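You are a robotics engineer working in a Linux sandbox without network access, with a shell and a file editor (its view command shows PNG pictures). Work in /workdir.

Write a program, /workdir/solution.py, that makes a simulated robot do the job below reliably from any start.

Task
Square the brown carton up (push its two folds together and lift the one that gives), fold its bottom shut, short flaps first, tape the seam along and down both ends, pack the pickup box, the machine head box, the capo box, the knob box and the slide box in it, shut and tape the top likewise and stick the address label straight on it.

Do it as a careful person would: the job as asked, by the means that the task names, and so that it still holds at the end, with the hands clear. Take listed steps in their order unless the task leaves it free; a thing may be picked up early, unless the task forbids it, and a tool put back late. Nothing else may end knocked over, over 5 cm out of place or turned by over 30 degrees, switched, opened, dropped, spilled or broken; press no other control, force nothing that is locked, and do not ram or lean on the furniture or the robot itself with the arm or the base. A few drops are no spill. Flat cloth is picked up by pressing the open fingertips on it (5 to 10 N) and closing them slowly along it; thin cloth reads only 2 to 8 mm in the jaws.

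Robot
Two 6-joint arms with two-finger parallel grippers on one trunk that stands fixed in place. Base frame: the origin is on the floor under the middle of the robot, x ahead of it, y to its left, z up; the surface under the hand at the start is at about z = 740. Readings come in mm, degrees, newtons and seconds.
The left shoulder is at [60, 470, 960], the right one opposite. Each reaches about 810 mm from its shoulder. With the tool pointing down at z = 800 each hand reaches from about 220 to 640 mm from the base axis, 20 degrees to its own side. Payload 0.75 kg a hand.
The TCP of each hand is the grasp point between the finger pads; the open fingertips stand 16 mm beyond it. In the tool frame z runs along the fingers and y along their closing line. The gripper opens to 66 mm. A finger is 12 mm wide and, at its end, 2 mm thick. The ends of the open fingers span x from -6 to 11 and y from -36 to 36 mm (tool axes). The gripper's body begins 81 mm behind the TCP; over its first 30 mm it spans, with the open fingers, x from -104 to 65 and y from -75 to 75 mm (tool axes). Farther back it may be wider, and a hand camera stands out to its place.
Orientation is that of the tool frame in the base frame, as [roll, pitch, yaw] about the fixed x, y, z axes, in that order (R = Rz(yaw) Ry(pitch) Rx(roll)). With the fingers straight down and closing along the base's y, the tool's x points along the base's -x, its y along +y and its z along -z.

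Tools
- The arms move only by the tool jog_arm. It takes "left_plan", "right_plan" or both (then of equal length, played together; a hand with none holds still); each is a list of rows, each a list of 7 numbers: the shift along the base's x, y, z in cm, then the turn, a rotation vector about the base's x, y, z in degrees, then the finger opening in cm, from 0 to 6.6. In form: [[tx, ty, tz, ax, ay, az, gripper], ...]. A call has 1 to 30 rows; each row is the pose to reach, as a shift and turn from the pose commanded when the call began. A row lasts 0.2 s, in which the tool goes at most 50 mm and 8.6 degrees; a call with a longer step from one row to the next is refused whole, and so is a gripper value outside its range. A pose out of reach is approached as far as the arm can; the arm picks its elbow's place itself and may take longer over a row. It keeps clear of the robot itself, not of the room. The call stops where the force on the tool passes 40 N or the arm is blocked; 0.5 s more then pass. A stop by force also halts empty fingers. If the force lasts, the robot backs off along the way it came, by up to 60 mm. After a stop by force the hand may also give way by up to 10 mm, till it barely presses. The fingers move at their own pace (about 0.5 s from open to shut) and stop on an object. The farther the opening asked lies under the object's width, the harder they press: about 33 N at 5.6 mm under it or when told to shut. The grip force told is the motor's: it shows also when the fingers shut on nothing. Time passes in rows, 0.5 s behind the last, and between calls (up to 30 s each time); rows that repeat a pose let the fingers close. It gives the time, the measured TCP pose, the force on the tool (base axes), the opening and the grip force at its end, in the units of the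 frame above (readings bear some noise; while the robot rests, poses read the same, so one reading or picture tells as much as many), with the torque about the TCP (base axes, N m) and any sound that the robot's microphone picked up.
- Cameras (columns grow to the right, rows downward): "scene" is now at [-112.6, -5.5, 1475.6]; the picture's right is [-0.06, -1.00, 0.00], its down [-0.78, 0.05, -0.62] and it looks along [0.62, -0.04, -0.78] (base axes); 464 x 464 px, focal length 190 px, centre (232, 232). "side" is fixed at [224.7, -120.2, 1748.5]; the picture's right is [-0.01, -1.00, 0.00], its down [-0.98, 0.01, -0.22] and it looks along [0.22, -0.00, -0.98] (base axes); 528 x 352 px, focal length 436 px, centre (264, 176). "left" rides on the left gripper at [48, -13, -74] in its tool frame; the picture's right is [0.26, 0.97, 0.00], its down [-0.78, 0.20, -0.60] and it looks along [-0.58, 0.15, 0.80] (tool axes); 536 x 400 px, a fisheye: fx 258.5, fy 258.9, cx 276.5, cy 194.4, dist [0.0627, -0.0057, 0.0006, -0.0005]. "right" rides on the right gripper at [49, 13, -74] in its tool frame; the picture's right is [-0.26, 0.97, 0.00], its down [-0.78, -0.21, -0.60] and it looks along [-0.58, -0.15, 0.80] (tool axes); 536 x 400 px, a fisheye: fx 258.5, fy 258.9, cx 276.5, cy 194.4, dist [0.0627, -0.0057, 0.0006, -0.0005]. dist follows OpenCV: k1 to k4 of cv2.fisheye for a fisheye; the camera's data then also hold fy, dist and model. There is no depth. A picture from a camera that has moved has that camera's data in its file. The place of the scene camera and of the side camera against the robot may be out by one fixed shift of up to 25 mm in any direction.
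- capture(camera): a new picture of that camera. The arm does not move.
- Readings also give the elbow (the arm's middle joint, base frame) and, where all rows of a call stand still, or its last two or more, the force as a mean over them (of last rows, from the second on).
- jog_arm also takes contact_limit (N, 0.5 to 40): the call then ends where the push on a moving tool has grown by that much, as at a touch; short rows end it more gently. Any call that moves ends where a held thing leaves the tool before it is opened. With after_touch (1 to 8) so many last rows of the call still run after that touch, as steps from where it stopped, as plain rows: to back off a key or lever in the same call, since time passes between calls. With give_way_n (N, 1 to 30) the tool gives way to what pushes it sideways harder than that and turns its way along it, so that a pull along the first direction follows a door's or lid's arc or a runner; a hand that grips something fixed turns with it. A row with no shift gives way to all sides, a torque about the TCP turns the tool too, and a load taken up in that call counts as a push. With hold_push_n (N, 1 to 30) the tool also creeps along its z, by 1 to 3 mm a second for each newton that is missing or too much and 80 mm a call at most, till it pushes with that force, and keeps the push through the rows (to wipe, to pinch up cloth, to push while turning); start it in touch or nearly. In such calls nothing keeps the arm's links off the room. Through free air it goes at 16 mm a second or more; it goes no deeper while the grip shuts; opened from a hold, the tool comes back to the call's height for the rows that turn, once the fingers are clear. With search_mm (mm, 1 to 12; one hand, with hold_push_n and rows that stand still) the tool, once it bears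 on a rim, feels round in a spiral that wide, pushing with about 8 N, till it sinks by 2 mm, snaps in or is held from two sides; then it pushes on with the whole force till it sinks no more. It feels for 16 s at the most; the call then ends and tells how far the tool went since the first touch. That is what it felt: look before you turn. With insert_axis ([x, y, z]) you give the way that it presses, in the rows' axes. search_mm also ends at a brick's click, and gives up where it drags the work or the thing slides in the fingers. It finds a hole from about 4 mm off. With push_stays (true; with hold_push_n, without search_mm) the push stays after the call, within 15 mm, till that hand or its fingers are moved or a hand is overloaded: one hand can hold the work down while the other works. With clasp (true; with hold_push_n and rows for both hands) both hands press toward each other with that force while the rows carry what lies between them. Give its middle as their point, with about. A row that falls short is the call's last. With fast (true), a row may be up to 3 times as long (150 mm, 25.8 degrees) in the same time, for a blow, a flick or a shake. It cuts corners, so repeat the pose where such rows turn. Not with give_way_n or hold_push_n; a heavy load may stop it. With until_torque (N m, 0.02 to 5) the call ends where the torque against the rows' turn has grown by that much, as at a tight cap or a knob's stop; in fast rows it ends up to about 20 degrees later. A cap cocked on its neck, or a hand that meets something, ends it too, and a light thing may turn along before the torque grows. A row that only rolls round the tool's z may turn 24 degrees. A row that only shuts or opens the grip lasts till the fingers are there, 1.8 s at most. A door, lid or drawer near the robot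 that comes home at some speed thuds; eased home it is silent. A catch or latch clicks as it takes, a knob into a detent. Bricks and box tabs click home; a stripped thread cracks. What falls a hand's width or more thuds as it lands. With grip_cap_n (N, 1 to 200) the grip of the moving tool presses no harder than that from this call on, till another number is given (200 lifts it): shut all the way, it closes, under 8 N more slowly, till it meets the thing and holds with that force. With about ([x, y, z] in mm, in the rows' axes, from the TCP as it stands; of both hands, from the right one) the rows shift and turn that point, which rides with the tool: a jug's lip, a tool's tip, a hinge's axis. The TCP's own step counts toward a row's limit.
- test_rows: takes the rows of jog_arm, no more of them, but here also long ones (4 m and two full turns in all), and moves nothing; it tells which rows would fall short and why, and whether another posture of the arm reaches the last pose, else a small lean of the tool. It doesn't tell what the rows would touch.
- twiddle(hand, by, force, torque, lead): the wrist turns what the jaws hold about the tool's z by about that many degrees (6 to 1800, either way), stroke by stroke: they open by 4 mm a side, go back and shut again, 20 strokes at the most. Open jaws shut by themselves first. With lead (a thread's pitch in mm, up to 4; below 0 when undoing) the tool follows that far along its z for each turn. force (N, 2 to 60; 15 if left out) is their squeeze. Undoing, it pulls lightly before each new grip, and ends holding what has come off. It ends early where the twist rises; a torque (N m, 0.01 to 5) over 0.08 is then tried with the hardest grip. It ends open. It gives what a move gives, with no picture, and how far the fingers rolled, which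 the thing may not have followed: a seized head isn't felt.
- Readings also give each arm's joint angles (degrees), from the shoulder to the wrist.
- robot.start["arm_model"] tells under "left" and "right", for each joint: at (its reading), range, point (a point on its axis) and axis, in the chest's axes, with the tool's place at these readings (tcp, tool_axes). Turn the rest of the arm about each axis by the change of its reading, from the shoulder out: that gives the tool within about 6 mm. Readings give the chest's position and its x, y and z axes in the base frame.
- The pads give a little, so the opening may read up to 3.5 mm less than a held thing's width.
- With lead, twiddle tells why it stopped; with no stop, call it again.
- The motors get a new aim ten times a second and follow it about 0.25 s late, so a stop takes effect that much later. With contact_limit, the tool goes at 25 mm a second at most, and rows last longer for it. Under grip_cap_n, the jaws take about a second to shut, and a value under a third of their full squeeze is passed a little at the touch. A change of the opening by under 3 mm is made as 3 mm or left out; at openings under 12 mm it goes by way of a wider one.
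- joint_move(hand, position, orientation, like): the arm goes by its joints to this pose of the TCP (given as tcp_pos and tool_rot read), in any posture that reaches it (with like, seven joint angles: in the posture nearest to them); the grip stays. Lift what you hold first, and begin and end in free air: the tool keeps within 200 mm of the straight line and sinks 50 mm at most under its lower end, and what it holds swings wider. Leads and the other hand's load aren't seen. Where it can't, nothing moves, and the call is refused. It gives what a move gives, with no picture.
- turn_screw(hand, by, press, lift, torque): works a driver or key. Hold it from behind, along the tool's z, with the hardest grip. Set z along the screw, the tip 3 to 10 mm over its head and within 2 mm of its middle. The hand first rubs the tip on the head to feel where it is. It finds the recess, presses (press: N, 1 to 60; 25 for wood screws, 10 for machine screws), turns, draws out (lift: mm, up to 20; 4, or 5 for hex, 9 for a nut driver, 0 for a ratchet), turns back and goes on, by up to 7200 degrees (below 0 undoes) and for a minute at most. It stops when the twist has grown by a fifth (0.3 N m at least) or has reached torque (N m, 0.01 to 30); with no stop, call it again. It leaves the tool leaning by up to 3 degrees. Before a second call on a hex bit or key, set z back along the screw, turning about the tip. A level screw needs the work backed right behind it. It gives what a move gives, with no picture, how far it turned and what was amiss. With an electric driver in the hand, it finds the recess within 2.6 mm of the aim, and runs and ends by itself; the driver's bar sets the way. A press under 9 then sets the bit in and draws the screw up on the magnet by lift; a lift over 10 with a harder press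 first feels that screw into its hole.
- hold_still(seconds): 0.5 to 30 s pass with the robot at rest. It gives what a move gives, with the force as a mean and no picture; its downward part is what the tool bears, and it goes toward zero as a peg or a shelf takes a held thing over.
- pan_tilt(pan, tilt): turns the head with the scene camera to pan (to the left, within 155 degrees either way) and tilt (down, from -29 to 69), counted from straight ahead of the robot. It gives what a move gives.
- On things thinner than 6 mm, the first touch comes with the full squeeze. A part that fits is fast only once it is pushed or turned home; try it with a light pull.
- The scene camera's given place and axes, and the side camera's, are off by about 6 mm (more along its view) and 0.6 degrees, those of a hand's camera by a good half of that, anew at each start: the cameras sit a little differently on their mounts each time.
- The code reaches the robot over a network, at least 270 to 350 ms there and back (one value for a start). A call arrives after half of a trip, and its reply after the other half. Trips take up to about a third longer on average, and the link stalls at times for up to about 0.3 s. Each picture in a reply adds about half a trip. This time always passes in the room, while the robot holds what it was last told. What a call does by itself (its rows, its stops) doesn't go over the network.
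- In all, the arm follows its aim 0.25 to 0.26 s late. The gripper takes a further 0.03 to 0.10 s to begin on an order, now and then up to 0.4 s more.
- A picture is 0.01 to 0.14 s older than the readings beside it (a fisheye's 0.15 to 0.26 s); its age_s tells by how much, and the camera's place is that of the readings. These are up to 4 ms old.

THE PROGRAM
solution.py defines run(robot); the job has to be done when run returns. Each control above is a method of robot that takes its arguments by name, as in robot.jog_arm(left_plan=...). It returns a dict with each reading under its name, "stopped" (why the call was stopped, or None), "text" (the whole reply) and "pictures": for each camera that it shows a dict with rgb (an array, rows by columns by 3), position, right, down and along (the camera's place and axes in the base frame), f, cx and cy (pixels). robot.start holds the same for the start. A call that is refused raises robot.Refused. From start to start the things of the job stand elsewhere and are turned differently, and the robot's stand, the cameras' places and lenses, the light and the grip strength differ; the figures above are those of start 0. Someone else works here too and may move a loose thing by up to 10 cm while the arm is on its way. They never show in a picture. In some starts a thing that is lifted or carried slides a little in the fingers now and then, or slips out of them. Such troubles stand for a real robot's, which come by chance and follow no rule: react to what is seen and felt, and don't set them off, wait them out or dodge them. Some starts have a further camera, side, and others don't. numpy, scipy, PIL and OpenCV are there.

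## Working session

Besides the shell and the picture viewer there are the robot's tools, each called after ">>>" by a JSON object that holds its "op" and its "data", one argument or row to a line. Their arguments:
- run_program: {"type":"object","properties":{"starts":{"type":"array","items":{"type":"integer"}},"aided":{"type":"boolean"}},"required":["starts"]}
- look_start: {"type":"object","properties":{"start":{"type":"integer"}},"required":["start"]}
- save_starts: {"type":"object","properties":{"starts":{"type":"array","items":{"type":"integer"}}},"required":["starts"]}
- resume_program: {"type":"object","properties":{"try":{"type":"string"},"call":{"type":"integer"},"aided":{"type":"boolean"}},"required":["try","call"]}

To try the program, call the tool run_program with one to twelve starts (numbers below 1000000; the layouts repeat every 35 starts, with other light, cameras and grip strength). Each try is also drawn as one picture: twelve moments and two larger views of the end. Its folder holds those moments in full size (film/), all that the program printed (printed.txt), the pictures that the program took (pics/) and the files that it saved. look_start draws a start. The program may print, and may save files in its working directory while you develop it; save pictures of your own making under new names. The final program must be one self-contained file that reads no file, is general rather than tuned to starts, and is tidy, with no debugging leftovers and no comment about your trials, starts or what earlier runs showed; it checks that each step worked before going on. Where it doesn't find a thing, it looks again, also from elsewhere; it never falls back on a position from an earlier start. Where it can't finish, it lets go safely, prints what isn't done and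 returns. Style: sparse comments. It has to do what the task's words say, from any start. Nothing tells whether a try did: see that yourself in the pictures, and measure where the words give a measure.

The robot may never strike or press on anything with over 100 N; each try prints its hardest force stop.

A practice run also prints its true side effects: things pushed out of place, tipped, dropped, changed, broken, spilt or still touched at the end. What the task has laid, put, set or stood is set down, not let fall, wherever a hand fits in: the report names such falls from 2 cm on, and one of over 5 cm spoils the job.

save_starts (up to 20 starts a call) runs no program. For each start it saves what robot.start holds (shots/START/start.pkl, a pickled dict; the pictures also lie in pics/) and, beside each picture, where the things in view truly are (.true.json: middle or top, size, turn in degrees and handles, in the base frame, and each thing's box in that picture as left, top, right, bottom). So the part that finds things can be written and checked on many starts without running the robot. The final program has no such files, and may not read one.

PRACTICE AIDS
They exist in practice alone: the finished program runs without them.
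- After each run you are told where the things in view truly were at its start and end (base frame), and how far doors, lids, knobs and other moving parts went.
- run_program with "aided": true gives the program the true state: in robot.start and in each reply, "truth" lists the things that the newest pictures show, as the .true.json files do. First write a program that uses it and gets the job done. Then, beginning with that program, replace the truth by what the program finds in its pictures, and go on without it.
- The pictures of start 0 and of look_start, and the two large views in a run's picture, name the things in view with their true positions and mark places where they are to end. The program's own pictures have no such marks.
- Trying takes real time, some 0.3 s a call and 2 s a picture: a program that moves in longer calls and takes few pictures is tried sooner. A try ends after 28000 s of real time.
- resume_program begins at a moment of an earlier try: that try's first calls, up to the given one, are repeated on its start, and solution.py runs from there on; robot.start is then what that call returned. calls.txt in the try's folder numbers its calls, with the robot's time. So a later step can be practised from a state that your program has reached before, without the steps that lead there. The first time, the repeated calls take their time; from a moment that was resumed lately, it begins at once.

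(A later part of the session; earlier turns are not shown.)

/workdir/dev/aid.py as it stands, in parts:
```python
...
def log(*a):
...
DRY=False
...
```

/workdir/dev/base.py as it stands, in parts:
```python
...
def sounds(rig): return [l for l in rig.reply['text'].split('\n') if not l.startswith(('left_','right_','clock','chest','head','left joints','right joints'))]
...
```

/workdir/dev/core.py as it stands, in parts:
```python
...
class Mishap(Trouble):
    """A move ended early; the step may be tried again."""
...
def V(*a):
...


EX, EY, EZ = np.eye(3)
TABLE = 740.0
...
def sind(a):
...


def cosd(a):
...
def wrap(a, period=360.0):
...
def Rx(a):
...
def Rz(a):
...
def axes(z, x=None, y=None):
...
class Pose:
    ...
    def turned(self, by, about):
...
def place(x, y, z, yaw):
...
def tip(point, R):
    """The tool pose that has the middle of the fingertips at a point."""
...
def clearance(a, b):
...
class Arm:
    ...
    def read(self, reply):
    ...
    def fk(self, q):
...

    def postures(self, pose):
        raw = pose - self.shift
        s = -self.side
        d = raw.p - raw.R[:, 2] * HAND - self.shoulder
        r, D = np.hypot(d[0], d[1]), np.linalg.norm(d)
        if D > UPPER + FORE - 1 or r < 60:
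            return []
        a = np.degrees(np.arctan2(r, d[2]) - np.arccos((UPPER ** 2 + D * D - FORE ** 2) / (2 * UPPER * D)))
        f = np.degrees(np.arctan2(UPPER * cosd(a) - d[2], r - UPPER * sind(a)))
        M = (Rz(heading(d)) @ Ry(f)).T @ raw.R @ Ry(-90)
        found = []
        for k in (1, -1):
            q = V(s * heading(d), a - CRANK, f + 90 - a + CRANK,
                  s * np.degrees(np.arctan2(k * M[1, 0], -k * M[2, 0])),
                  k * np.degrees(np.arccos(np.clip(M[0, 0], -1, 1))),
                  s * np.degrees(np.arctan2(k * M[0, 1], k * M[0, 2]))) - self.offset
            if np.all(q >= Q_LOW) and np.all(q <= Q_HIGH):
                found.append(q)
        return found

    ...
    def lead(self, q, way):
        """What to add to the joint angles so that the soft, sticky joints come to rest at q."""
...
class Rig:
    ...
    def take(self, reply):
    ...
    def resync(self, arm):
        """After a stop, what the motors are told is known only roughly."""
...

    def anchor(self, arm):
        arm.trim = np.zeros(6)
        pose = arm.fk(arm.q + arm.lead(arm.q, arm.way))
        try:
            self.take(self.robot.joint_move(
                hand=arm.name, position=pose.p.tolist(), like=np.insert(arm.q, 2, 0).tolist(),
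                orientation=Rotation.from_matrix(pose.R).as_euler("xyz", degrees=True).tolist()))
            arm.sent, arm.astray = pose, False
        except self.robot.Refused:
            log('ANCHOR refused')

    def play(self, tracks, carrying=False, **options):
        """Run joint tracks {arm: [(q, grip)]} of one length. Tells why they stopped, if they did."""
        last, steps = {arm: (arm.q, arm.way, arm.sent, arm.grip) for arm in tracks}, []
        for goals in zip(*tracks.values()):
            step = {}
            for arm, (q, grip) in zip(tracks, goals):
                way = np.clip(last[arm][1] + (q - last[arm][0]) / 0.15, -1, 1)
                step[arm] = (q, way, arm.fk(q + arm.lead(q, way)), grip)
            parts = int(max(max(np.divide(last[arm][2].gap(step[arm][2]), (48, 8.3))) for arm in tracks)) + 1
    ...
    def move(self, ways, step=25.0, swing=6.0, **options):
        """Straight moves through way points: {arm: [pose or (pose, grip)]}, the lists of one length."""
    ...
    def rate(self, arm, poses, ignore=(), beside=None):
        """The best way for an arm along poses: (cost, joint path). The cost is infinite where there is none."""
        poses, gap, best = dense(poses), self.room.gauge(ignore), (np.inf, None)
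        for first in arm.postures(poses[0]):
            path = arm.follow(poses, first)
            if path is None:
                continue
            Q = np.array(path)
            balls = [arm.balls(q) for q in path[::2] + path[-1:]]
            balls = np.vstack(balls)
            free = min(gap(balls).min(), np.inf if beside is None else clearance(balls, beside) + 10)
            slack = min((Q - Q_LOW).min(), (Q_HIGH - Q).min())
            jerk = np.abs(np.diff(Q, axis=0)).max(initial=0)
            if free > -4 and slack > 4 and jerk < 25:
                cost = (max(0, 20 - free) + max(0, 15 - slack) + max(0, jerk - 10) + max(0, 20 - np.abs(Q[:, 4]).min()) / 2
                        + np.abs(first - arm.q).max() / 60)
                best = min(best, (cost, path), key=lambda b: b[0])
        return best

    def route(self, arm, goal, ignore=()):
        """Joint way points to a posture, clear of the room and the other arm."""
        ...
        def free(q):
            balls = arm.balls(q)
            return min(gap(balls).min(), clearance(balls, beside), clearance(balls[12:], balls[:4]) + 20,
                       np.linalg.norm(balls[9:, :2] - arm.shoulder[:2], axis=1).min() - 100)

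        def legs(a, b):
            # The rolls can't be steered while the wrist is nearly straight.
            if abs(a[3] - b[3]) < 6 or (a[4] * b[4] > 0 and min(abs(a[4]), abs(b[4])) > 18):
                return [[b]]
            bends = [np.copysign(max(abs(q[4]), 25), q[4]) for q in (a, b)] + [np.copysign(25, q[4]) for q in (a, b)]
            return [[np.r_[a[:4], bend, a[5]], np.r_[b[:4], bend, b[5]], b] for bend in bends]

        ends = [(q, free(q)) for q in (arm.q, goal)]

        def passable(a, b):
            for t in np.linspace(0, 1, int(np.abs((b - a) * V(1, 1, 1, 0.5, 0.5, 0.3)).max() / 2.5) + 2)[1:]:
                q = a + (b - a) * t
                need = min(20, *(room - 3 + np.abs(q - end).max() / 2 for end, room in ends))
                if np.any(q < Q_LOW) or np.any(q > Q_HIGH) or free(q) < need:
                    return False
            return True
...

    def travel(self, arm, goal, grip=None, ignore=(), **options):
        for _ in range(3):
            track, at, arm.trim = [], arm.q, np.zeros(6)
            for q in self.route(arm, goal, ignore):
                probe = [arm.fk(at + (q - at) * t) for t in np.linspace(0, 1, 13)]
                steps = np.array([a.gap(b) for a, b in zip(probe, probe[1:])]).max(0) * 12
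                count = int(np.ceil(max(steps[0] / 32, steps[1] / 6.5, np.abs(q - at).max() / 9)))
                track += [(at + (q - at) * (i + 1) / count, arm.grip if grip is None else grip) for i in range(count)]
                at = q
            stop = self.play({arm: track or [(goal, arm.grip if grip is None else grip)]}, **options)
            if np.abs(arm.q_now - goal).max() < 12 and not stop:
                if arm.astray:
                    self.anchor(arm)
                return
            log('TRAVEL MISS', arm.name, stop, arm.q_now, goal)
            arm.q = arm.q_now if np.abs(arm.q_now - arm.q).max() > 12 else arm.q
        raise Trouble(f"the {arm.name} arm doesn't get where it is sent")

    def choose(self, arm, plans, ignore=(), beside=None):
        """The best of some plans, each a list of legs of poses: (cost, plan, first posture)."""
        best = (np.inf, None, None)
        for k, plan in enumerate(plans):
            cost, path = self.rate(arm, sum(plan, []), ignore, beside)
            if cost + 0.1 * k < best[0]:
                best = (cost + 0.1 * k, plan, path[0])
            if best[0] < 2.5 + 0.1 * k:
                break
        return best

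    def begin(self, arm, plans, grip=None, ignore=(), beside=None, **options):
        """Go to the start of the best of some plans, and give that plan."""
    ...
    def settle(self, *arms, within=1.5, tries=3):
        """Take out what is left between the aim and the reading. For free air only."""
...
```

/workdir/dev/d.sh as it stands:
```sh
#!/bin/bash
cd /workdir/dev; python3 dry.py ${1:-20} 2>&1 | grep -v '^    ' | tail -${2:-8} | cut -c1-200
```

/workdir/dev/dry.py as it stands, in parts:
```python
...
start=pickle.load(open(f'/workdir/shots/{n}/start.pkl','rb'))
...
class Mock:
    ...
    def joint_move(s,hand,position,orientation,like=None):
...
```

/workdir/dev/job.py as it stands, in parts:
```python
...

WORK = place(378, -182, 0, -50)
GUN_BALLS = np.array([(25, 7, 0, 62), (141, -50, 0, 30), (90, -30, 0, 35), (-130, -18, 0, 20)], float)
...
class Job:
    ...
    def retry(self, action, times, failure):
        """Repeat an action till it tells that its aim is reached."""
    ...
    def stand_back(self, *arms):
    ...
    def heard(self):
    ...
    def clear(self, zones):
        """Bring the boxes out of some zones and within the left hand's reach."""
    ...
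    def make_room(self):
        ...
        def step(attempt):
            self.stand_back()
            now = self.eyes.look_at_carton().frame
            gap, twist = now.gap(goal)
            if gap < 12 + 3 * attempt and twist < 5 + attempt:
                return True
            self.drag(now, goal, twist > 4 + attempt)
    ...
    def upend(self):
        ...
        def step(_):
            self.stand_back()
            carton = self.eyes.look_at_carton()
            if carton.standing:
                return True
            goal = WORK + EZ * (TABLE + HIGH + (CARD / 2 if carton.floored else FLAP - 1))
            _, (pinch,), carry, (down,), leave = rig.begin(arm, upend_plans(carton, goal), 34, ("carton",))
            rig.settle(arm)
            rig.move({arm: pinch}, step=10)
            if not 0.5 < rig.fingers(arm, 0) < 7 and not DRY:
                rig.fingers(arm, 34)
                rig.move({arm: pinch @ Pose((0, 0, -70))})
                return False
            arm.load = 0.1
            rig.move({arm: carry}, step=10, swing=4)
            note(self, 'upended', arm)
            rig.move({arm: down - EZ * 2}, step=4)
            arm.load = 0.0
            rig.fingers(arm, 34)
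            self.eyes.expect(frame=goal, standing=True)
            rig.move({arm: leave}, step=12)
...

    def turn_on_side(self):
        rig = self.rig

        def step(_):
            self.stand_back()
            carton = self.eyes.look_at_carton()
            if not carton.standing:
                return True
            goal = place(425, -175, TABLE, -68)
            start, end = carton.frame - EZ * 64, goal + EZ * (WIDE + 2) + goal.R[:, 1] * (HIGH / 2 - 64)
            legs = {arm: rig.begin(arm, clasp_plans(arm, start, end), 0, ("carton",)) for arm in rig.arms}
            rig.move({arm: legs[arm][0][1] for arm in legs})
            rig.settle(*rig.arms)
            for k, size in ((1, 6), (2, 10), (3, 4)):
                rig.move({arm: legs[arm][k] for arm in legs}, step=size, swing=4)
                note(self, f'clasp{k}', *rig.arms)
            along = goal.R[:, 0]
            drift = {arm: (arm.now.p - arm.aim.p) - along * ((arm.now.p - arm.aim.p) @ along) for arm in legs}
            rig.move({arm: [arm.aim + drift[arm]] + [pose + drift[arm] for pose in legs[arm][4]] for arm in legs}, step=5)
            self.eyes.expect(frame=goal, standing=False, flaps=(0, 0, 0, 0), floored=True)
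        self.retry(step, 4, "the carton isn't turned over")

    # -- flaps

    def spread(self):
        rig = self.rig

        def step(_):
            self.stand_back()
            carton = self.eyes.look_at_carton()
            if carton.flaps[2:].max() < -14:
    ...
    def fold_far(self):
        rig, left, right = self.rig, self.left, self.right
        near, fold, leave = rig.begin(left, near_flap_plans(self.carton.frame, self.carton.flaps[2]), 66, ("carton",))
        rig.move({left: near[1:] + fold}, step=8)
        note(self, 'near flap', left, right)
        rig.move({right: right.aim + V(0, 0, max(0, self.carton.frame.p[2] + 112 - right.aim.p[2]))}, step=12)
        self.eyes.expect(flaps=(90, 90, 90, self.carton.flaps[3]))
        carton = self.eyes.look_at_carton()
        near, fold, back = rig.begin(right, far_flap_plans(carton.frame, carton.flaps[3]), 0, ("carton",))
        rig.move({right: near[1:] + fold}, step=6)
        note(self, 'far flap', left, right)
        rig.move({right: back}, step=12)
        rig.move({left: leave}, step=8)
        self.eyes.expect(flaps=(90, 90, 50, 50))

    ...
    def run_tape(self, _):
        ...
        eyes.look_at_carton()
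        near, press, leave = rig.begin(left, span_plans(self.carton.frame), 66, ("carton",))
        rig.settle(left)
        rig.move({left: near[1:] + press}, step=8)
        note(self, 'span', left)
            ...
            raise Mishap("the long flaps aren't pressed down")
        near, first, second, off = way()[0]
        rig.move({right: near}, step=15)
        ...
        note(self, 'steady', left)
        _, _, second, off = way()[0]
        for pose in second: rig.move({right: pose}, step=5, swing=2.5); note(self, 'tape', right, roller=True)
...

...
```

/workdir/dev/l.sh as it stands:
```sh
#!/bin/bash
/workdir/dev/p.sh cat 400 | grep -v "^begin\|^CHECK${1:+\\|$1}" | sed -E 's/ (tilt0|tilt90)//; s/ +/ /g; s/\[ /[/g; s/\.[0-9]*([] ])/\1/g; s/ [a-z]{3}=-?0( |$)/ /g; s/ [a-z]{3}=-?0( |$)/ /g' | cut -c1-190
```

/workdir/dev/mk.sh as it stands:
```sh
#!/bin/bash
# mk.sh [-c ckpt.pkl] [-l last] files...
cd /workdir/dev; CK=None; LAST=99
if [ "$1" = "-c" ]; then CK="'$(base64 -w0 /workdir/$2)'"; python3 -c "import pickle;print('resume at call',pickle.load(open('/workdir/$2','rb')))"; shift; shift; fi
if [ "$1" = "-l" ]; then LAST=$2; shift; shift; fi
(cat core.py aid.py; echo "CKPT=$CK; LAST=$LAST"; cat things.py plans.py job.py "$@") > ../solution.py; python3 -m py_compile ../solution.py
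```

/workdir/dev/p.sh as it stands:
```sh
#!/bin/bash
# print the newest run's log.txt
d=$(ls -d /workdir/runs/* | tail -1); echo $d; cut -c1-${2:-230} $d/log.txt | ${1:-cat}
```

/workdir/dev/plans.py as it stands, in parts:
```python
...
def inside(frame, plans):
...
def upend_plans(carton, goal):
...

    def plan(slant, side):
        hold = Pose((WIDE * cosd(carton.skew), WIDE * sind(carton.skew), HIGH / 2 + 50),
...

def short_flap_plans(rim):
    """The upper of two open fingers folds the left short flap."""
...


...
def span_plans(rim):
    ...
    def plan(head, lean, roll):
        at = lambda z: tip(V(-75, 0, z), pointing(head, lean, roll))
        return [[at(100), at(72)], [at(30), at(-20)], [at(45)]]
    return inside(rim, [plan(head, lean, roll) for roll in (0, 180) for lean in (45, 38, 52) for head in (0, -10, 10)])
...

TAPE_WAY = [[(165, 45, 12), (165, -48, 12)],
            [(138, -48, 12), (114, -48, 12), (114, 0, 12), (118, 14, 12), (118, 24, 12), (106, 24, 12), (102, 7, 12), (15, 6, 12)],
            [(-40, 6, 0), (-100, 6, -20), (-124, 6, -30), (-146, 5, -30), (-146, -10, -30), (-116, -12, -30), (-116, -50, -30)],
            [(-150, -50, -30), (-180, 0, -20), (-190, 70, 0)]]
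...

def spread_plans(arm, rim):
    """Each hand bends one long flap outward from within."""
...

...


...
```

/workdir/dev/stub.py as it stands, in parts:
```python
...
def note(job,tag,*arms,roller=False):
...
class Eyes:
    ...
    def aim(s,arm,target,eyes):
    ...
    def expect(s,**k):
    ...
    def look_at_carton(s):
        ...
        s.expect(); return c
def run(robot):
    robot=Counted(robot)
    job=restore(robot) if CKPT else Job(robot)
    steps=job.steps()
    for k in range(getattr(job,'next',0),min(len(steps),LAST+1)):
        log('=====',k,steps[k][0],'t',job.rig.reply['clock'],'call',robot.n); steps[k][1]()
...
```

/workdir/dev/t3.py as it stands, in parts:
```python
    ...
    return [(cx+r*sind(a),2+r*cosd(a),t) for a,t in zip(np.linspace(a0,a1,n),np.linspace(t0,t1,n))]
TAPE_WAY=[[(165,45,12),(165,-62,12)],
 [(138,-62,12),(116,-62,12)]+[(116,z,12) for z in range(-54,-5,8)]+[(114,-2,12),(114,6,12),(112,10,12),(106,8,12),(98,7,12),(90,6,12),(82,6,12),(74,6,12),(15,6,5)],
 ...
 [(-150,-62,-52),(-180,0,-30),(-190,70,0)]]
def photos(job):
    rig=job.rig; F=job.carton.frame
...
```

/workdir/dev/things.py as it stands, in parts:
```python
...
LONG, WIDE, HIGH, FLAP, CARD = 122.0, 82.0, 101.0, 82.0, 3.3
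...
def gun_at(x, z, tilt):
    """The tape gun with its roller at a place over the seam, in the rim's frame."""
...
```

```bash
cd /workdir/dev; ./l.sh | sed -E 's/ [a-z]{2,3}=[-0-9.]*//g; s/ r e\[[^]]*\]//; s/\| C.*//; s/ w2[12] roller//; s/^tape t[0-9]* //' | paste -sd';' | fold -w 4000; cd ..; d=$(ls -d runs/* | tail -1); python3 dev/mont.py v/a.png 1.3 2 $(ls $d/pics/*_left.png | tail -1) $(ls $d/pics/*_right.png | tail -1)
```

```text
/workdir/runs/064_start20;gun gripped t503 F[-2 -2 2] w22 ;hold [-53 -16 2 ] (np.float64(2.4913468056375914), np.float64(0.706725628499487)); look [380 -180 922 ] -52 True 87 [88 88 52 45];span t528 l e[12 2 29] F[2 -0 15] w66 ; look [380 -181 922 ] -52 True 87 [89 89 90 90 ];F[4 4 -3][139 -5 -64] 0rip ;F[8 4 -3][131 -4 -65] 0rip ;F[4 0 -7][129 -5 -58 ] 0rip ;F[3 1 -7][128 -5 -49] 0rip ;F[3 0 -6][128 -5 -40] 0rip ;F[4 0 -7][129 -6 -33] 0rip ;F[3 -0 -7][128 -6 -26] 0rip ;F[3 1 -6][127 -6 -19 ] 0rip ;F[4 -0 -7][126 -6 -10] 0rip ;F[4 0 -7 ][126 -6 -6] 0rip ;F[4 0 -7 ][125 -6 1] 0rip ;F[3 1 -5][124 -4 8] 1rip ;F[8 2 2][122 -3 10] 1rip ;F[9 3 3][121 -2 11] 1rip ;F[9 1 6][117 -2 12] 1rip ;F[10 2 6] w23 roller[109 -1 13] 1rip ;F[13 2 6] w23 roller[108 -1 13] 1rip ;F[1 3 4][15 0 13] 3rip ; look [381 -180 922 ] -52 True 87 [90 90 90 90];steady t573 l e[4 -2 20] F[-2 1 18] w0 ;F[2 -4 -0][-36 2 13] 6rip ;F[5 -3 -0][-95 2 13] 9rip ;F[5 -3 -1][-111 2 13] 10rip ;F[5 -4 -1][-119 1 13] 10rip ;F[7 -4 -5][-131 0 4] 10rip ;F[1 -1 -2][-135 -0 -5] 10rip ;F[-8 4 -3 ][-134 -1 -13] 10rip ;F[-9 5 -2][-131 -1 -20] 10rip ;F[-10 4 -2][-129 -1 -28] 10rip ;F[-4 0 -1 ][-129 -1 -35] 11rip ;F[-4 -0 -1][-128 -2 -45] 11rip ;F[-4 0 -2][-128 -2 -52] 11rip ;F[-4 -0 -2 ][-128 -1 -60] 11rip ;F[-5 0 -1][-128 -1 -68] 11rip ;off t603 F[5 -4 -4][-151 -3 -65] 11rip ;off t607 F[-1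 0 -6][-181 -1 -2] 11rip ;off t611 F[-1 1 -3][-188 -3 65] 11rip snap 
```

View /workdir/v/a.png

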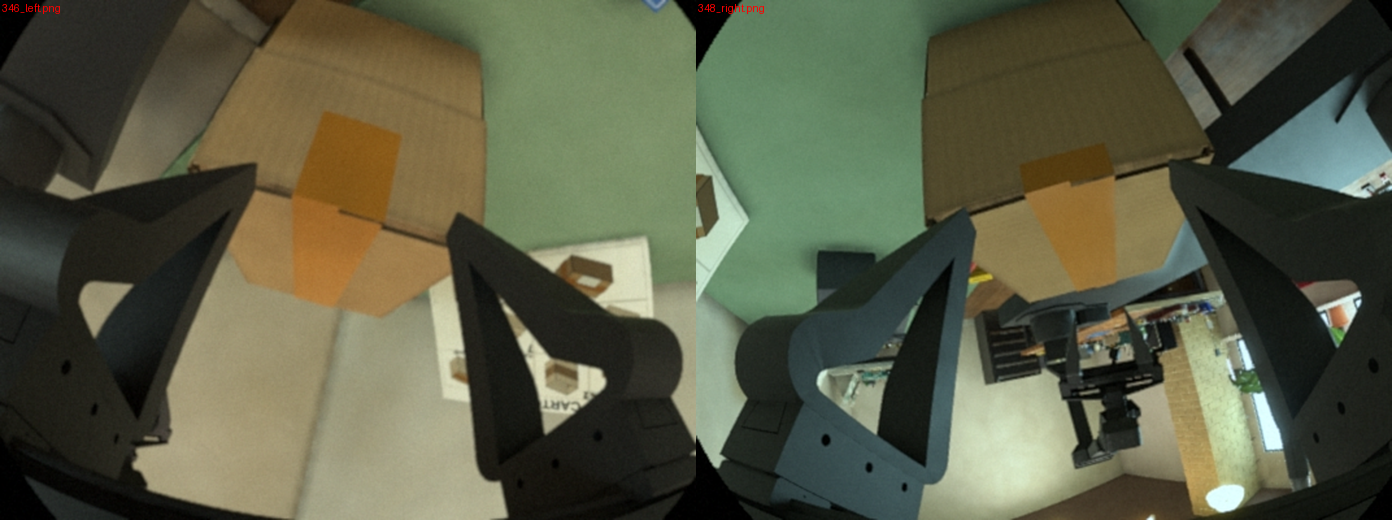

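```bash
cd /workdir/dev; sed -i 's/at = lambda z: tip(V(-75, 0, z), pointing(head, lean, roll))/at = lambda z: tip(V(-30, 0, z), pointing(head, lean, roll))/; s/\[at(30), at(-20)\], \[at(45)\]/[at(30), at(-25)], [at(45)]/' plans.py; python3 - <<'E'
s=open('t3.py').read()
old=s[s.index("TAPE_WAY"):s.index("def photos")]
new='''TAPE_WAY=[[(165,45,15),(165,-54,15)],
 [(138,-54,15),(102,-54,15)]+[(102,z,15) for z in (-44,-34,-24,-14,-4)]+[(116,4,15),(122,14,15),(120,22,15),(111,20,15),(106,5,15),(90,5,12),(32,5,12)],
 [(-40,5,-12),(-100,5,-38),(-122,5,-50),(-136,4,-52),(-136,-4,-52),(-120,-12,-52),(-116,-30,-52),(-116,-55,-52)],
 [(-150,-55,-52),(-180,0,-30),(-190,80,0)]]
'''
s=s.replace(old,new); open('t3.py','w').write(s)
E
./mk.sh -c runs/062_start20/ck_5.pkl stub.py t3.py && ./d.sh
cat > tl.sh <<'E'
cd /workdir/dev; ./l.sh | sed -E 's/ [a-z]{2,3}=[-0-9.]*//g; s/ r e\[[^]]*\]//; s/\| C.*//; s/ w2[12] roller//; s/^tape t[0-9]* //' | paste -sd';' ; cd ..; d=$(ls -d runs/* | tail -1); python3 dev/mont.py v/a.png 0.9 2 $(ls $d/pics/*_left.png | tail -1)@0,0,536,280 $(ls $d/pics/*_right.png | tail -1)@0,0,536,280
E
chmod +x tl.sh
```

```text
resume at call 217
dry ok, clock 636
```

>>> {"op": "resume_program", "data": {
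  "try": "062_start20",
  "call": 217,
  "aided": true
}}

```text
start 20: the program ran to its end; ended at 649 s after 78 calls; force stops 0; side effects: none; picture: runs/065_start20/film.png
truly, at the start (base frame, mm): brown carton middle [449.0, -114.0, 742.0], turned -72.0 degrees; pickup box middle [465.0, 287.0, 759.0], turned 102.0 degrees; brown carton inside top [407.0, -128.0, 823.0], turned -72.0 degrees; machine head box middle [428.0, 164.0, 756.0], turned 68.0 degrees; capo box middle [327.0, 122.0, 753.0], turned 124.0 degrees; knob box middle [588.0, 58.0, 754.0], turned -26.0 degrees; slide box middle [621.0, -58.0, 756.0], turned -55.0 degrees; address label middle [580.0, 274.0, 815.0], turned -99.0 degrees; brown carton left bottom flap middle [353.0, -104.0, 748.0], turned to 0.0 degrees (shut 90.0, open 0.0); brown carton front bottom flap middle [362.0, -143.0, 742.0], turned to 0.0 degrees (shut 90.0, open 0.0); brown carton left wall middle [436.0, -76.0, 748.0], turned to 2.0 degrees (shut 90.0, open 0.0); brown carton back bottom flap middle [413.0, -295.0, 751.0], turned to 0.0 degrees (shut 90.0, open 0.0); brown carton back wall middle [499.0, -266.0, 751.0], turned to 178.0 degrees (shut 90.0, open 0.0); brown carton left top flap middle [519.0, -49.0, 748.0], turned to 0.0 degrees (shut 90.0, open 0.0); brown carton front top flap middle [536.0, -86.0, 742.0], turned to 0.0 degrees (shut 90.0, open 0.0); brown carton back top flap middle [586.0, -237.0, 751.0], turned to 0.0 degrees (shut 90.0, open 0.0)
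truly, at the end (base frame, mm): brown carton middle [314.0, -229.0, 871.0], turned -52.0 degrees; pickup box middle [465.0, 287.0, 759.0], turned 102.0 degrees; brown carton inside top [378.0, -178.0, 916.0], turned -52.0 degrees; machine head box middle [375.0, 254.0, 756.0], turned 88.0 degrees; capo box middle [327.0, 122.0, 753.0], turned 124.0 degrees; knob box middle [315.0, 319.0, 754.0], turned 31.0 degrees; slide box middle [436.0, 196.0, 756.0], turned 30.0 degrees; address label middle [580.0, 274.0, 815.0], turned -99.0 degrees; brown carton left wall middle [305.0, -85.0, 871.0], turned to 87.6 degrees (shut 90.0, open 0.0); brown carton left bottom flap middle [329.0, -118.0, 918.0], turned to 90.0 degrees (shut 90.0, open 0.0); brown carton right bottom flap middle [432.0, -244.0, 918.0], turned to 90.0 degrees (shut 90.0, open 0.0); brown carton right wall middle [455.0, -277.0, 871.0], turned to 87.6 degrees (shut 90.0, open 0.0); brown carton left top flap middle [305.0, -85.0, 784.0], turned to 0.1 degrees (shut 90.0, open 0.0); brown carton front bottom flap middle [346.0, -204.0, 922.0], turned to 90.2 degrees (shut 90.0, open 0.0); brown carton back bottom flap middle [415.0, -158.0, 922.0], turned to 90.3 degrees (shut 90.0, open 0.0); brown carton right top flap middle [455.0, -276.0, 784.0], turned to 1.0 degrees (shut 90.0, open 0.0)
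truly, parts that move: brown carton left bottom flap turns from 90 (shut) to 0 (open) degrees: 0 at the start, 0 to 90 on the way, 90 at the end; brown carton front bottom flap turns from 90 (shut) to 0 (open) degrees: 0 at the start, 0 to 90.3 on the way, 90.2 at the end; brown carton left wall turns from 90 (shut) to 0 (open) degrees: 2 at the start, 2 to 87.6 on the way, 87.6 at the end; brown carton back bottom flap turns from 90 (shut) to 0 (open) degrees: 0 at the start, 0 to 90.3 on the way, 90.3 at the end; brown carton back wall turns from 90 (shut) to 0 (open) degrees: 178 at the start, 92.4 to 178 on the way, 92.4 at the end; brown carton left top flap turns from 90 (shut) to 0 (open) degrees: 0 at the start, 0 to 0.1 on the way, 0.1 at the end; brown carton front top flap turns from 90 (shut) to 0 (open) degrees: 0 at the start, 0 to 0.7 on the way, 0.7 at the end; brown carton back top flap turns from 90 (shut) to 0 (open) degrees: 0 at the start, 0 to 1.6 on the way, 1.6 at the end
```

```bash
/workdir/dev/tl.sh
```

```text
/workdir/runs/065_start20;gun gripped t503 F[-1 -1 1] w22 ;hold [-51 -16 2] (np.float64(1.0234330446238764), np.float64(0.6091695438313457)); look [380 -180 922 ] -52 True 87 [88 88 52 45];span t528 l e[13 0 34] F[2 0 16] w66 ; look [380 -181 922 ] -52 True 87 [89 89 90 90 ];F[4 4 -3][141 -3 -56] 0rip ;F[9 4 -3 ][123 -5 -58 ] 0rip ;F[5 0 -7][120 -5 -48] 0rip ;F[4 -0 -7][119 -5 -38] 1rip ;F[4 0 -6][119 -5 -28] 2rip ;F[5 0 -6][119 -5 -19] 2rip ;F[5 0 -7][119 -4 -8] 3rip ;F[-2 -2 -6][121 -3 1] 3rip ;F[-3 -3 -7][126 -3 11] 3rip ;F[-0 -0 -7][121 -4 18] 3rip ;F[3 4 -1][114 -1 17] 3rip ;F[3 4 4][104 3 15] 4rip ;F[3 3 5][89 2 15] 5rip ;F[2 4 4][32 3 15 ] 7rip ; look [379 -181 922 ] -52 True 87 [90 90 90 90];steady t570 l e[4 -2 20] F[-4 2 18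] w0 ;F[2 -3 1][-34 4 14] 10rip ;F[4 -4 -0][-94 4 14] 13rip ;F[5 -3 -1][-117 2 14] 14rip ;F[6 -4 -6][-137 0 3] 14rip ;F[-1 1 -2][-137 -0 -8] 14rip ;F[-7 3 -3][-130 -1 -16] 14rip ;F[-10 4 -2][-128 -1 -34 ] 15rip ;F[-4 0 -2][-127 -1 -61] 15rip ;off t598 F[5 -4 -4][-152 -3 -57] 15rip ;off t601 F[-0 -0 -6][-182 0 -0] 15rip ;off t605 F[-0 1 -5][-186 -2 75] 15rip snap 
```

View /workdir/v/a.png

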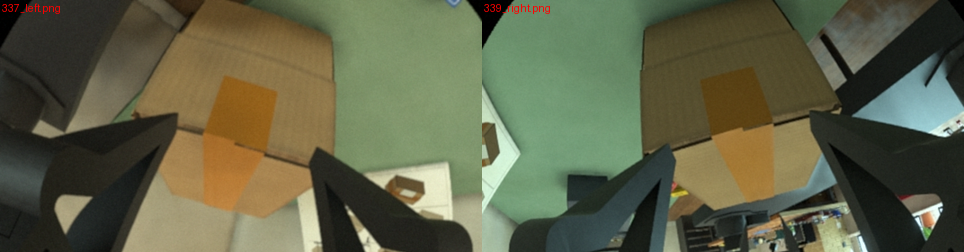

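```bash
cd /workdir/dev; python3 - <<'E'
s=open('core.py').read()
# base clearance in rate and route
s=s.replace('''    def postures(self, pose):''','''    def elbow_room(self, balls):
        """How far the hand keeps off the arm's own foot and upper arm."""
        out = np.linalg.norm(balls[10:, :2] - self.shoulder[:2], axis=1) + np.maximum(balls[10:, 2] - 1020, 0) / 2
        return min((out - balls[10:, 3]).min() - 108, clearance(balls[12:], balls[:4]) + 20)

    def postures(self, pose):''')
s=s.replace('''            balls = [arm.balls(q) for q in path[::2] + path[-1:]]
            balls = np.vstack(balls)
            free = min(gap(balls).min(), np.inf if beside is None else clearance(balls, beside) + 10)
''','''            shapes = [arm.balls(q) for q in path[::2] + path[-1:]]
            balls = np.vstack(shapes)
            free = min(gap(balls).min(), np.inf if beside is None else clearance(balls, beside) + 10,
                       *map(arm.elbow_room, shapes))
''')
s=s.replace('''            return min(gap(balls).min(), clearance(balls, beside), clearance(balls[12:], balls[:4]) + 20,
                       np.linalg.norm(balls[9:, :2] - arm.shoulder[:2], axis=1).min() - 100)
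''','''            return min(gap(balls).min(), clearance(balls, beside), arm.elbow_room(balls))
''')
old=s[s.index("    def anchor(self, arm):"):s.index("    def play(self")]
new='''    def by_joints(self, arm, q):
        """A short move in joint space, which also makes the command known again after a stop."""
        arm.trim, way = np.zeros(6), np.clip(arm.way + (q - arm.q) / 0.15, -1, 1)
        pose = arm.fk(q + arm.lead(q, way))
        try:
            self.take(self.robot.joint_move(
                hand=arm.name, position=pose.p.tolist(), like=np.insert(q, 2, 0).tolist(),
                orientation=Rotation.from_matrix(pose.R).as_euler("xyz", degrees=True).tolist()))
        except self.robot.Refused as e:
            log('JOINT MOVE refused', e)
            return False
        arm.q, arm.way, arm.sent, arm.astray = q, way, pose, False
        return True

'''
s=s.replace(old,new)
old=s[s.index("        def legs(a, b):"):s.index("        ends = [(q, free(q))")]
new='''        def legs(a, b):
            # The rolls can't be steered while the wrist is nearly straight.
            if a[4] * b[4] > 0 and (abs(a[3] - b[3]) < 6 or min(abs(a[4]), abs(b[4])) > 18):
                return [[b]]
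            bent = lambda q, like: np.r_[q[:4], np.copysign(max(q[4] * np.sign(like[4]), 22), like[4]), q[5]]
            return [[bent(a, like), bent(b, like), b] for like in (a, b)]

'''
s=s.replace(old,new)
old=s[s.index("    def travel(self"):s.index("    def choose(self")]
new='''    def travel(self, arm, goal, grip=None, ignore=(), **options):
        grip = arm.grip if grip is None else grip
        for _ in range(3):
            track, at, stop, arm.trim = [], arm.q, None, np.zeros(6)
            for q in self.route(arm, goal, ignore):
                if q[4] * at[4] < 0:
                    stop, track = track and self.play({arm: track}, **options), []
                    if stop:
                        break
                    if self.by_joints(arm, q):
                        at = q
                probe = [arm.fk(at + (q - at) * t) for t in np.linspace(0, 1, 13)]
                steps = np.array([a.gap(b) for a, b in zip(probe, probe[1:])]).max(0) * 12
                count = int(np.ceil(max(steps[0] / 32, steps[1] / 6.5, np.abs(q - at).max() / 9) - 1e-3))
                track += [(at + (q - at) * (i + 1) / count, grip) for i in range(count)]
                at = q
            if not stop and (track or grip != arm.grip):
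                stop = self.play({arm: track or [(goal, grip)]}, **options)
            if np.abs(arm.q_now - goal).max() < 12 and not stop:
                if arm.astray:
                    self.by_joints(arm, goal)
                return
            log('TRAVEL MISS', arm.name, stop, arm.q_now, goal)
            if np.abs(arm.q_now - arm.q).max() > 12:
                self.resync(arm)
        raise Mishap(f"the {arm.name} arm doesn't get where it is sent")

'''
s=s.replace(old,new); open('core.py','w').write(s)

s=open('plans.py').read()
old=s[s.index("    def plan(slant, side):"):s.index("def short_flap_plans")]
new='''    def plan(slant, side, pitch):
        hold = Pose((WIDE * cosd(carton.skew), WIDE * sind(carton.skew), HIGH / 2 + 50),
                    axes(V(-sind(slant), 0, -cosd(slant)), y=EY * side))
        grip = start @ hold.turned(-EX * pitch, hold.p)
        return [[grip @ Pose((0, 0, -62 / cosd(slant / 1.3)))], [grip], [pose @ hold for pose in carry], [end @ hold],
                [end @ hold + EZ * 75]]
    return [plan(slant, side, pitch) for pitch in (0, 10) for slant in (0, 18, -18, 32, -32, 44) for side in (1, -1)]


'''
s=s.replace(old,new)
old=s[s.index("TAPE_WAY ="):s.index("def spread_plans")]
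new='''TAPE_WAY = [[(165, 45, 15), (165, -52, 15), (140, -52, 15)], [(96, -52, 15), (96, -34, 15)],
            [(96, -5, 15), (116, 4, 15), (124, 14, 15), (121, 22, 15), (111, 21, 15), (106, 3, 15), (32, 3, 12)],
            [(-40, 3, -12), (-100, 3, -38), (-122, 3, -50), (-138, 4, -52), (-138, -4, -52), (-118, -12, -52), (-112, -30, -52),
             (-110, -55, -52)], [(-150, -55, -52), (-180, 0, -30), (-190, 85, 0)]]


def tape_plans(rim, hold):
    return inside(rim, [[[gun_at(*key) @ hold for key in leg] for leg in TAPE_WAY]])


def clasp_plans(arm, start, end, quarter):
    """One hand's part in moving the carton between two hands that press on its end walls."""
    def frame(t, z):
        yaw = start.yaw + wrap(end.yaw - start.yaw) * t
        return Pose(V(*(start.p + (end.p - start.p) * t)[:2], z), Rz(yaw) @ Rx(-quarter * t))
    high = TABLE + 166
    heights = [start.p[2] + 18, high - 8, high, high, high, high - 25, end.p[2] + 15] if quarter else [start.p[2] + 8] * 7
    carry = list(map(frame, (0, 0.1, 0.3, 0.5, 0.7, 0.9, 1), heights))

    def plan(slant, bias, roll):
        up = Rx(bias + quarter / 2) @ EZ
        R = axes(EX * arm.side * cosd(slant) - up * sind(slant), x=-up) @ Rz(roll)
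        hand = lambda off: tip(-EX * arm.side * (LONG + 2 + off + 3 * sind(slant)), R)
        first, last = frame(0, start.p[2]), frame(1, end.p[2])
        return [[first @ hand(30) + EZ * 40, first @ hand(18)], [first @ hand(-14)], [pose @ hand(-14) for pose in carry],
                [last @ hand(-14)], [last @ hand(25), last @ hand(50) + EZ * 30]]
    return [plan(slant, bias, roll) for bias in (0, 15, -15, 28, -28) for slant in ((46, 52) if quarter else (40, 32, 25))
            for roll in (90, -90)]


'''
s=s.replace(old,new); open('plans.py','w').write(s)

s=open('job.py').read()
old=s[s.index("    def turn_on_side(self):"):s.index("    # -- flaps")]
new='''    def clasp(self, start, end, quarter=0):
        rig = self.rig
        legs = {arm: rig.begin(arm, clasp_plans(arm, start, end, quarter), 0, ("carton",)) for arm in rig.arms}
        rig.move({arm: legs[arm][0][1] for arm in legs})
        rig.settle(*rig.arms)
        for k, size in ((1, 6), (2, 10), (3, 4)):
            rig.move({arm: legs[arm][k] for arm in legs}, step=size, swing=4)
            note(self, f'clasp{k}', *rig.arms)
        rig.move({arm: arm.now for arm in legs}, step=4)
        note(self, 'eased', *rig.arms)
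        rig.move({arm: [pose + (arm.aim.p - legs[arm][3][0].p) for pose in legs[arm][4]] for arm in legs}, step=8)
        note(self, 'let go', *rig.arms)

    def find_carton(self):
        """Look at the carton, and set it back if it has got away from where the hands can work on it."""
        for _ in range(3):
            self.stand_back()
            carton = self.eyes.look_at_carton()
            goal = WORK + EZ * carton.frame.p[2] if carton.standing else LYING
            gap, twist = carton.frame.gap(goal)
            if gap < 30 and twist < 9 or not (carton.standing or carton.floored):
                break
            middle = EZ * (-45 if carton.standing else WIDE)
            self.clasp(carton.frame + middle, goal + middle)
            self.eyes.expect(frame=goal)
        return carton

    def turn_on_side(self):
        def step(_):
            carton = self.find_carton()
            if not carton.standing:
                return True
            self.clasp(carton.frame - EZ * 64, LYING @ Pose((0, HIGH / 2 - 64, WIDE + 2)), 90)
            self.eyes.expect(frame=LYING, standing=False, flaps=(0, 0, 0, 0), floored=True)
        self.retry(step, 4, "the carton isn't turned over")

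'''
s=s.replace(old,new)
s=s.replace("WORK = place(378, -182, 0, -50)","WORK, LYING = place(378, -182, 0, -52), place(452, -170, TABLE, -66)")
s=s.replace('''            self.stand_back()
            carton = self.eyes.look_at_carton()
            if carton.flaps''','''            carton = self.find_carton()
            if carton.flaps''')
s=s.replace('''            self.stand_back()
            carton = self.eyes.look_at_carton()
            if carton.standing:''','''            carton = self.find_carton()
            if carton.standing:''')
s=s.replace('''            _, (pinch,), carry, (down,), leave = rig.begin''','''            back, (pinch,), carry, (down,), leave = rig.begin''').replace("rig.move({arm: pinch @ Pose((0, 0, -70))})","rig.move({arm: back})")
old=s[s.index("        near, first, second, off = way()[0]"):s.index("        rig.move({left: leave}, step=8)\n        ahead")]
new='''        near, start, first, second, off = way()[0]
        rig.move({right: near[:2]}, step=15)
        rig.settle(right)
        rig.sounds.clear()
        for harder in (0, 10, 20):
            rig.move({right: near[2:] + [pose - self.carton.frame.R[:, 0] * harder for pose in start]}, step=4)
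            note(self, 'tape', right, roller=True)
            if "rip" in self.heard() or DRY:
                break
        for pose in [first[0] - self.carton.frame.R[:, 0] * harder] + first[1:]: rig.move({right: pose}, step=5, swing=2.5); note(self, 'tape', right, roller=True)
'''
s=s.replace(old,new).replace("_, _, second, off = way()[0]","second, off = way()[0][3:]")
s=s.replace('''        self.stand_back()
        spot = lambda: self.carton.frame @ Pose((0, -WIDE / 2, CARD / 2))
        eyes.look_at_carton()
''','''        self.find_carton()
        spot = lambda: self.carton.frame @ Pose((0, -WIDE / 2, CARD / 2))
''')
open('job.py','w').write(s)
E
./mk.sh -c runs/065_start20/ck_6.pkl -l 9 stub.py; sed -i 's/^def run(robot):\n    robot=Counted(robot)/&/' stub.py; python3 - <<'E'
s=open('/workdir/dev/stub.py').read()
s=s.replace("range(getattr(job,'next',0),","range(FIRST if FIRST else getattr(job,'next',0),").replace("def run(robot):","FIRST=0\ndef run(robot):")
open('/workdir/dev/stub.py','w').write(s)
E
echo "FIRST=6" > first.py; ./mk.sh -c runs/065_start20/ck_6.pkl -l 9 stub.py first.py && ./d.sh; grep -v '^\(over\|down\|grip\|clasp\|spread\)' /tmp/dry/log.txt | cut -c1-80 | head -20
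```

```text
resume at call 291
resume at call 291
dry ok, clock 1081
===== 6 turn it on its side t 642.5 call 291
begin left 3.9 [3] 20 [ 84.   38.1  79.7 -62.7  63.1 139.3]
begin right 2.0 [12] 20 [  -8.1   31.8  111.5   85.7   78.8 -133.2]
eased t673 l e[0.3 0.  0.4] F[1.9 0.8 0. ] w0 r e[-0.  -0.  -0.1] F[ 1.7  1.4 -2
let go t678 l e[-0.  -0.   0.2] F[1.9 0.8 0. ] w0 r e[-0.  -0.1  0.1] F[ 1.7  1.
begin left 1.7 [0] 20 [ 30.6  -0.9  99.7  41.   65.1 -66.7]
begin right 1.4 [0] 20 [ -25.    -9.3  100.3   35.1  101.3 -107.2]
CHECKPOINT 7 301
===== 7 stand it upright t 687.0999999999998 call 301
begin right 6.2 [10] 24 [ -2.6  25.7 152.1 113.7  87.6 -90.5]
upended t704 r e[ 0.6 -0.2 -0.4] F[ 1.4  1.8 -2.4] w0  | C[314, -229, 871] yaw-5
begin right 2.9 [1] 20 [-25.4  -1.4  95.   36.9 108.3 -79.8]
CHECKPOINT 8 310
===== 8 spread the flaps t 714.1999999999997 call 310
begin left 0.7 [0] 27 [ 69.1  36.8  65.4  -1.8  33.3 -84.5]
begin right 1.2 [0] 27 [ 27.7  14.2 102.7  55.4  55.3  -9.2]
begin left 0.8 [0] 20 [ 30.6  -0.9  99.7  41.   65.1 -66.7]
begin right 1.7 [0] 20 [ -25.    -9.3  100.3   35.1  101.3 -107.2]
CHECKPOINT 9 317
===== 9 pack the boxes t 746.0999999999993 call 317
```

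```bash
cd /workdir/dev; ls; wc -l core.py things.py plans.py job.py stub.py aid.py; cat mk.sh d.sh l.sh
```

```text
aid.py
base.py
cam.py
cart.py
ck.py
clasp.py
core.py
d.sh
dbg.py
dry.py
f1.py
f2.py
f3.py
f4.py
feas.py
first.py
flap.py
gunlib.py
gunpos.py
job.py
kin.py
l.sh
lay.py
lib0.py
mk.sh
mont.py
old
ortho.py
p.sh
pics.sh
plans.py
q.sh
stub.py
t1.py
t2.py
t3.py
things.py
tl.sh
  549 core.py
   58 things.py
  241 plans.py
  575 job.py
   73 stub.py
   88 aid.py
 1584 total
#!/bin/bash
# mk.sh [-c ckpt.pkl] [-l last] files...
cd /workdir/dev; CK=None; LAST=99
if [ "$1" = "-c" ]; then CK="'$(base64 -w0 /workdir/$2)'"; python3 -c "import pickle;print('resume at call',pickle.load(open('/workdir/$2','rb')))"; shift; shift; fi
if [ "$1" = "-l" ]; then LAST=$2; shift; shift; fi
(cat core.py aid.py; echo "CKPT=$CK; LAST=$LAST"; cat things.py plans.py job.py "$@") > ../solution.py; python3 -m py_compile ../solution.py
#!/bin/bash
cd /workdir/dev; python3 dry.py ${1:-20} 2>&1 | grep -v '^    ' | tail -${2:-8} | cut -c1-200
#!/bin/bash
/workdir/dev/p.sh cat 400 | grep -v "^begin\|^CHECK${1:+\\|$1}" | sed -E 's/ (tilt0|tilt90)//; s/ +/ /g; s/\[ /[/g; s/\.[0-9]*([] ])/\1/g; s/ [a-z]{3}=-?0( |$)/ /g; s/ [a-z]{3}=-?0( |$)/ /g' | cut -c1-190
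```

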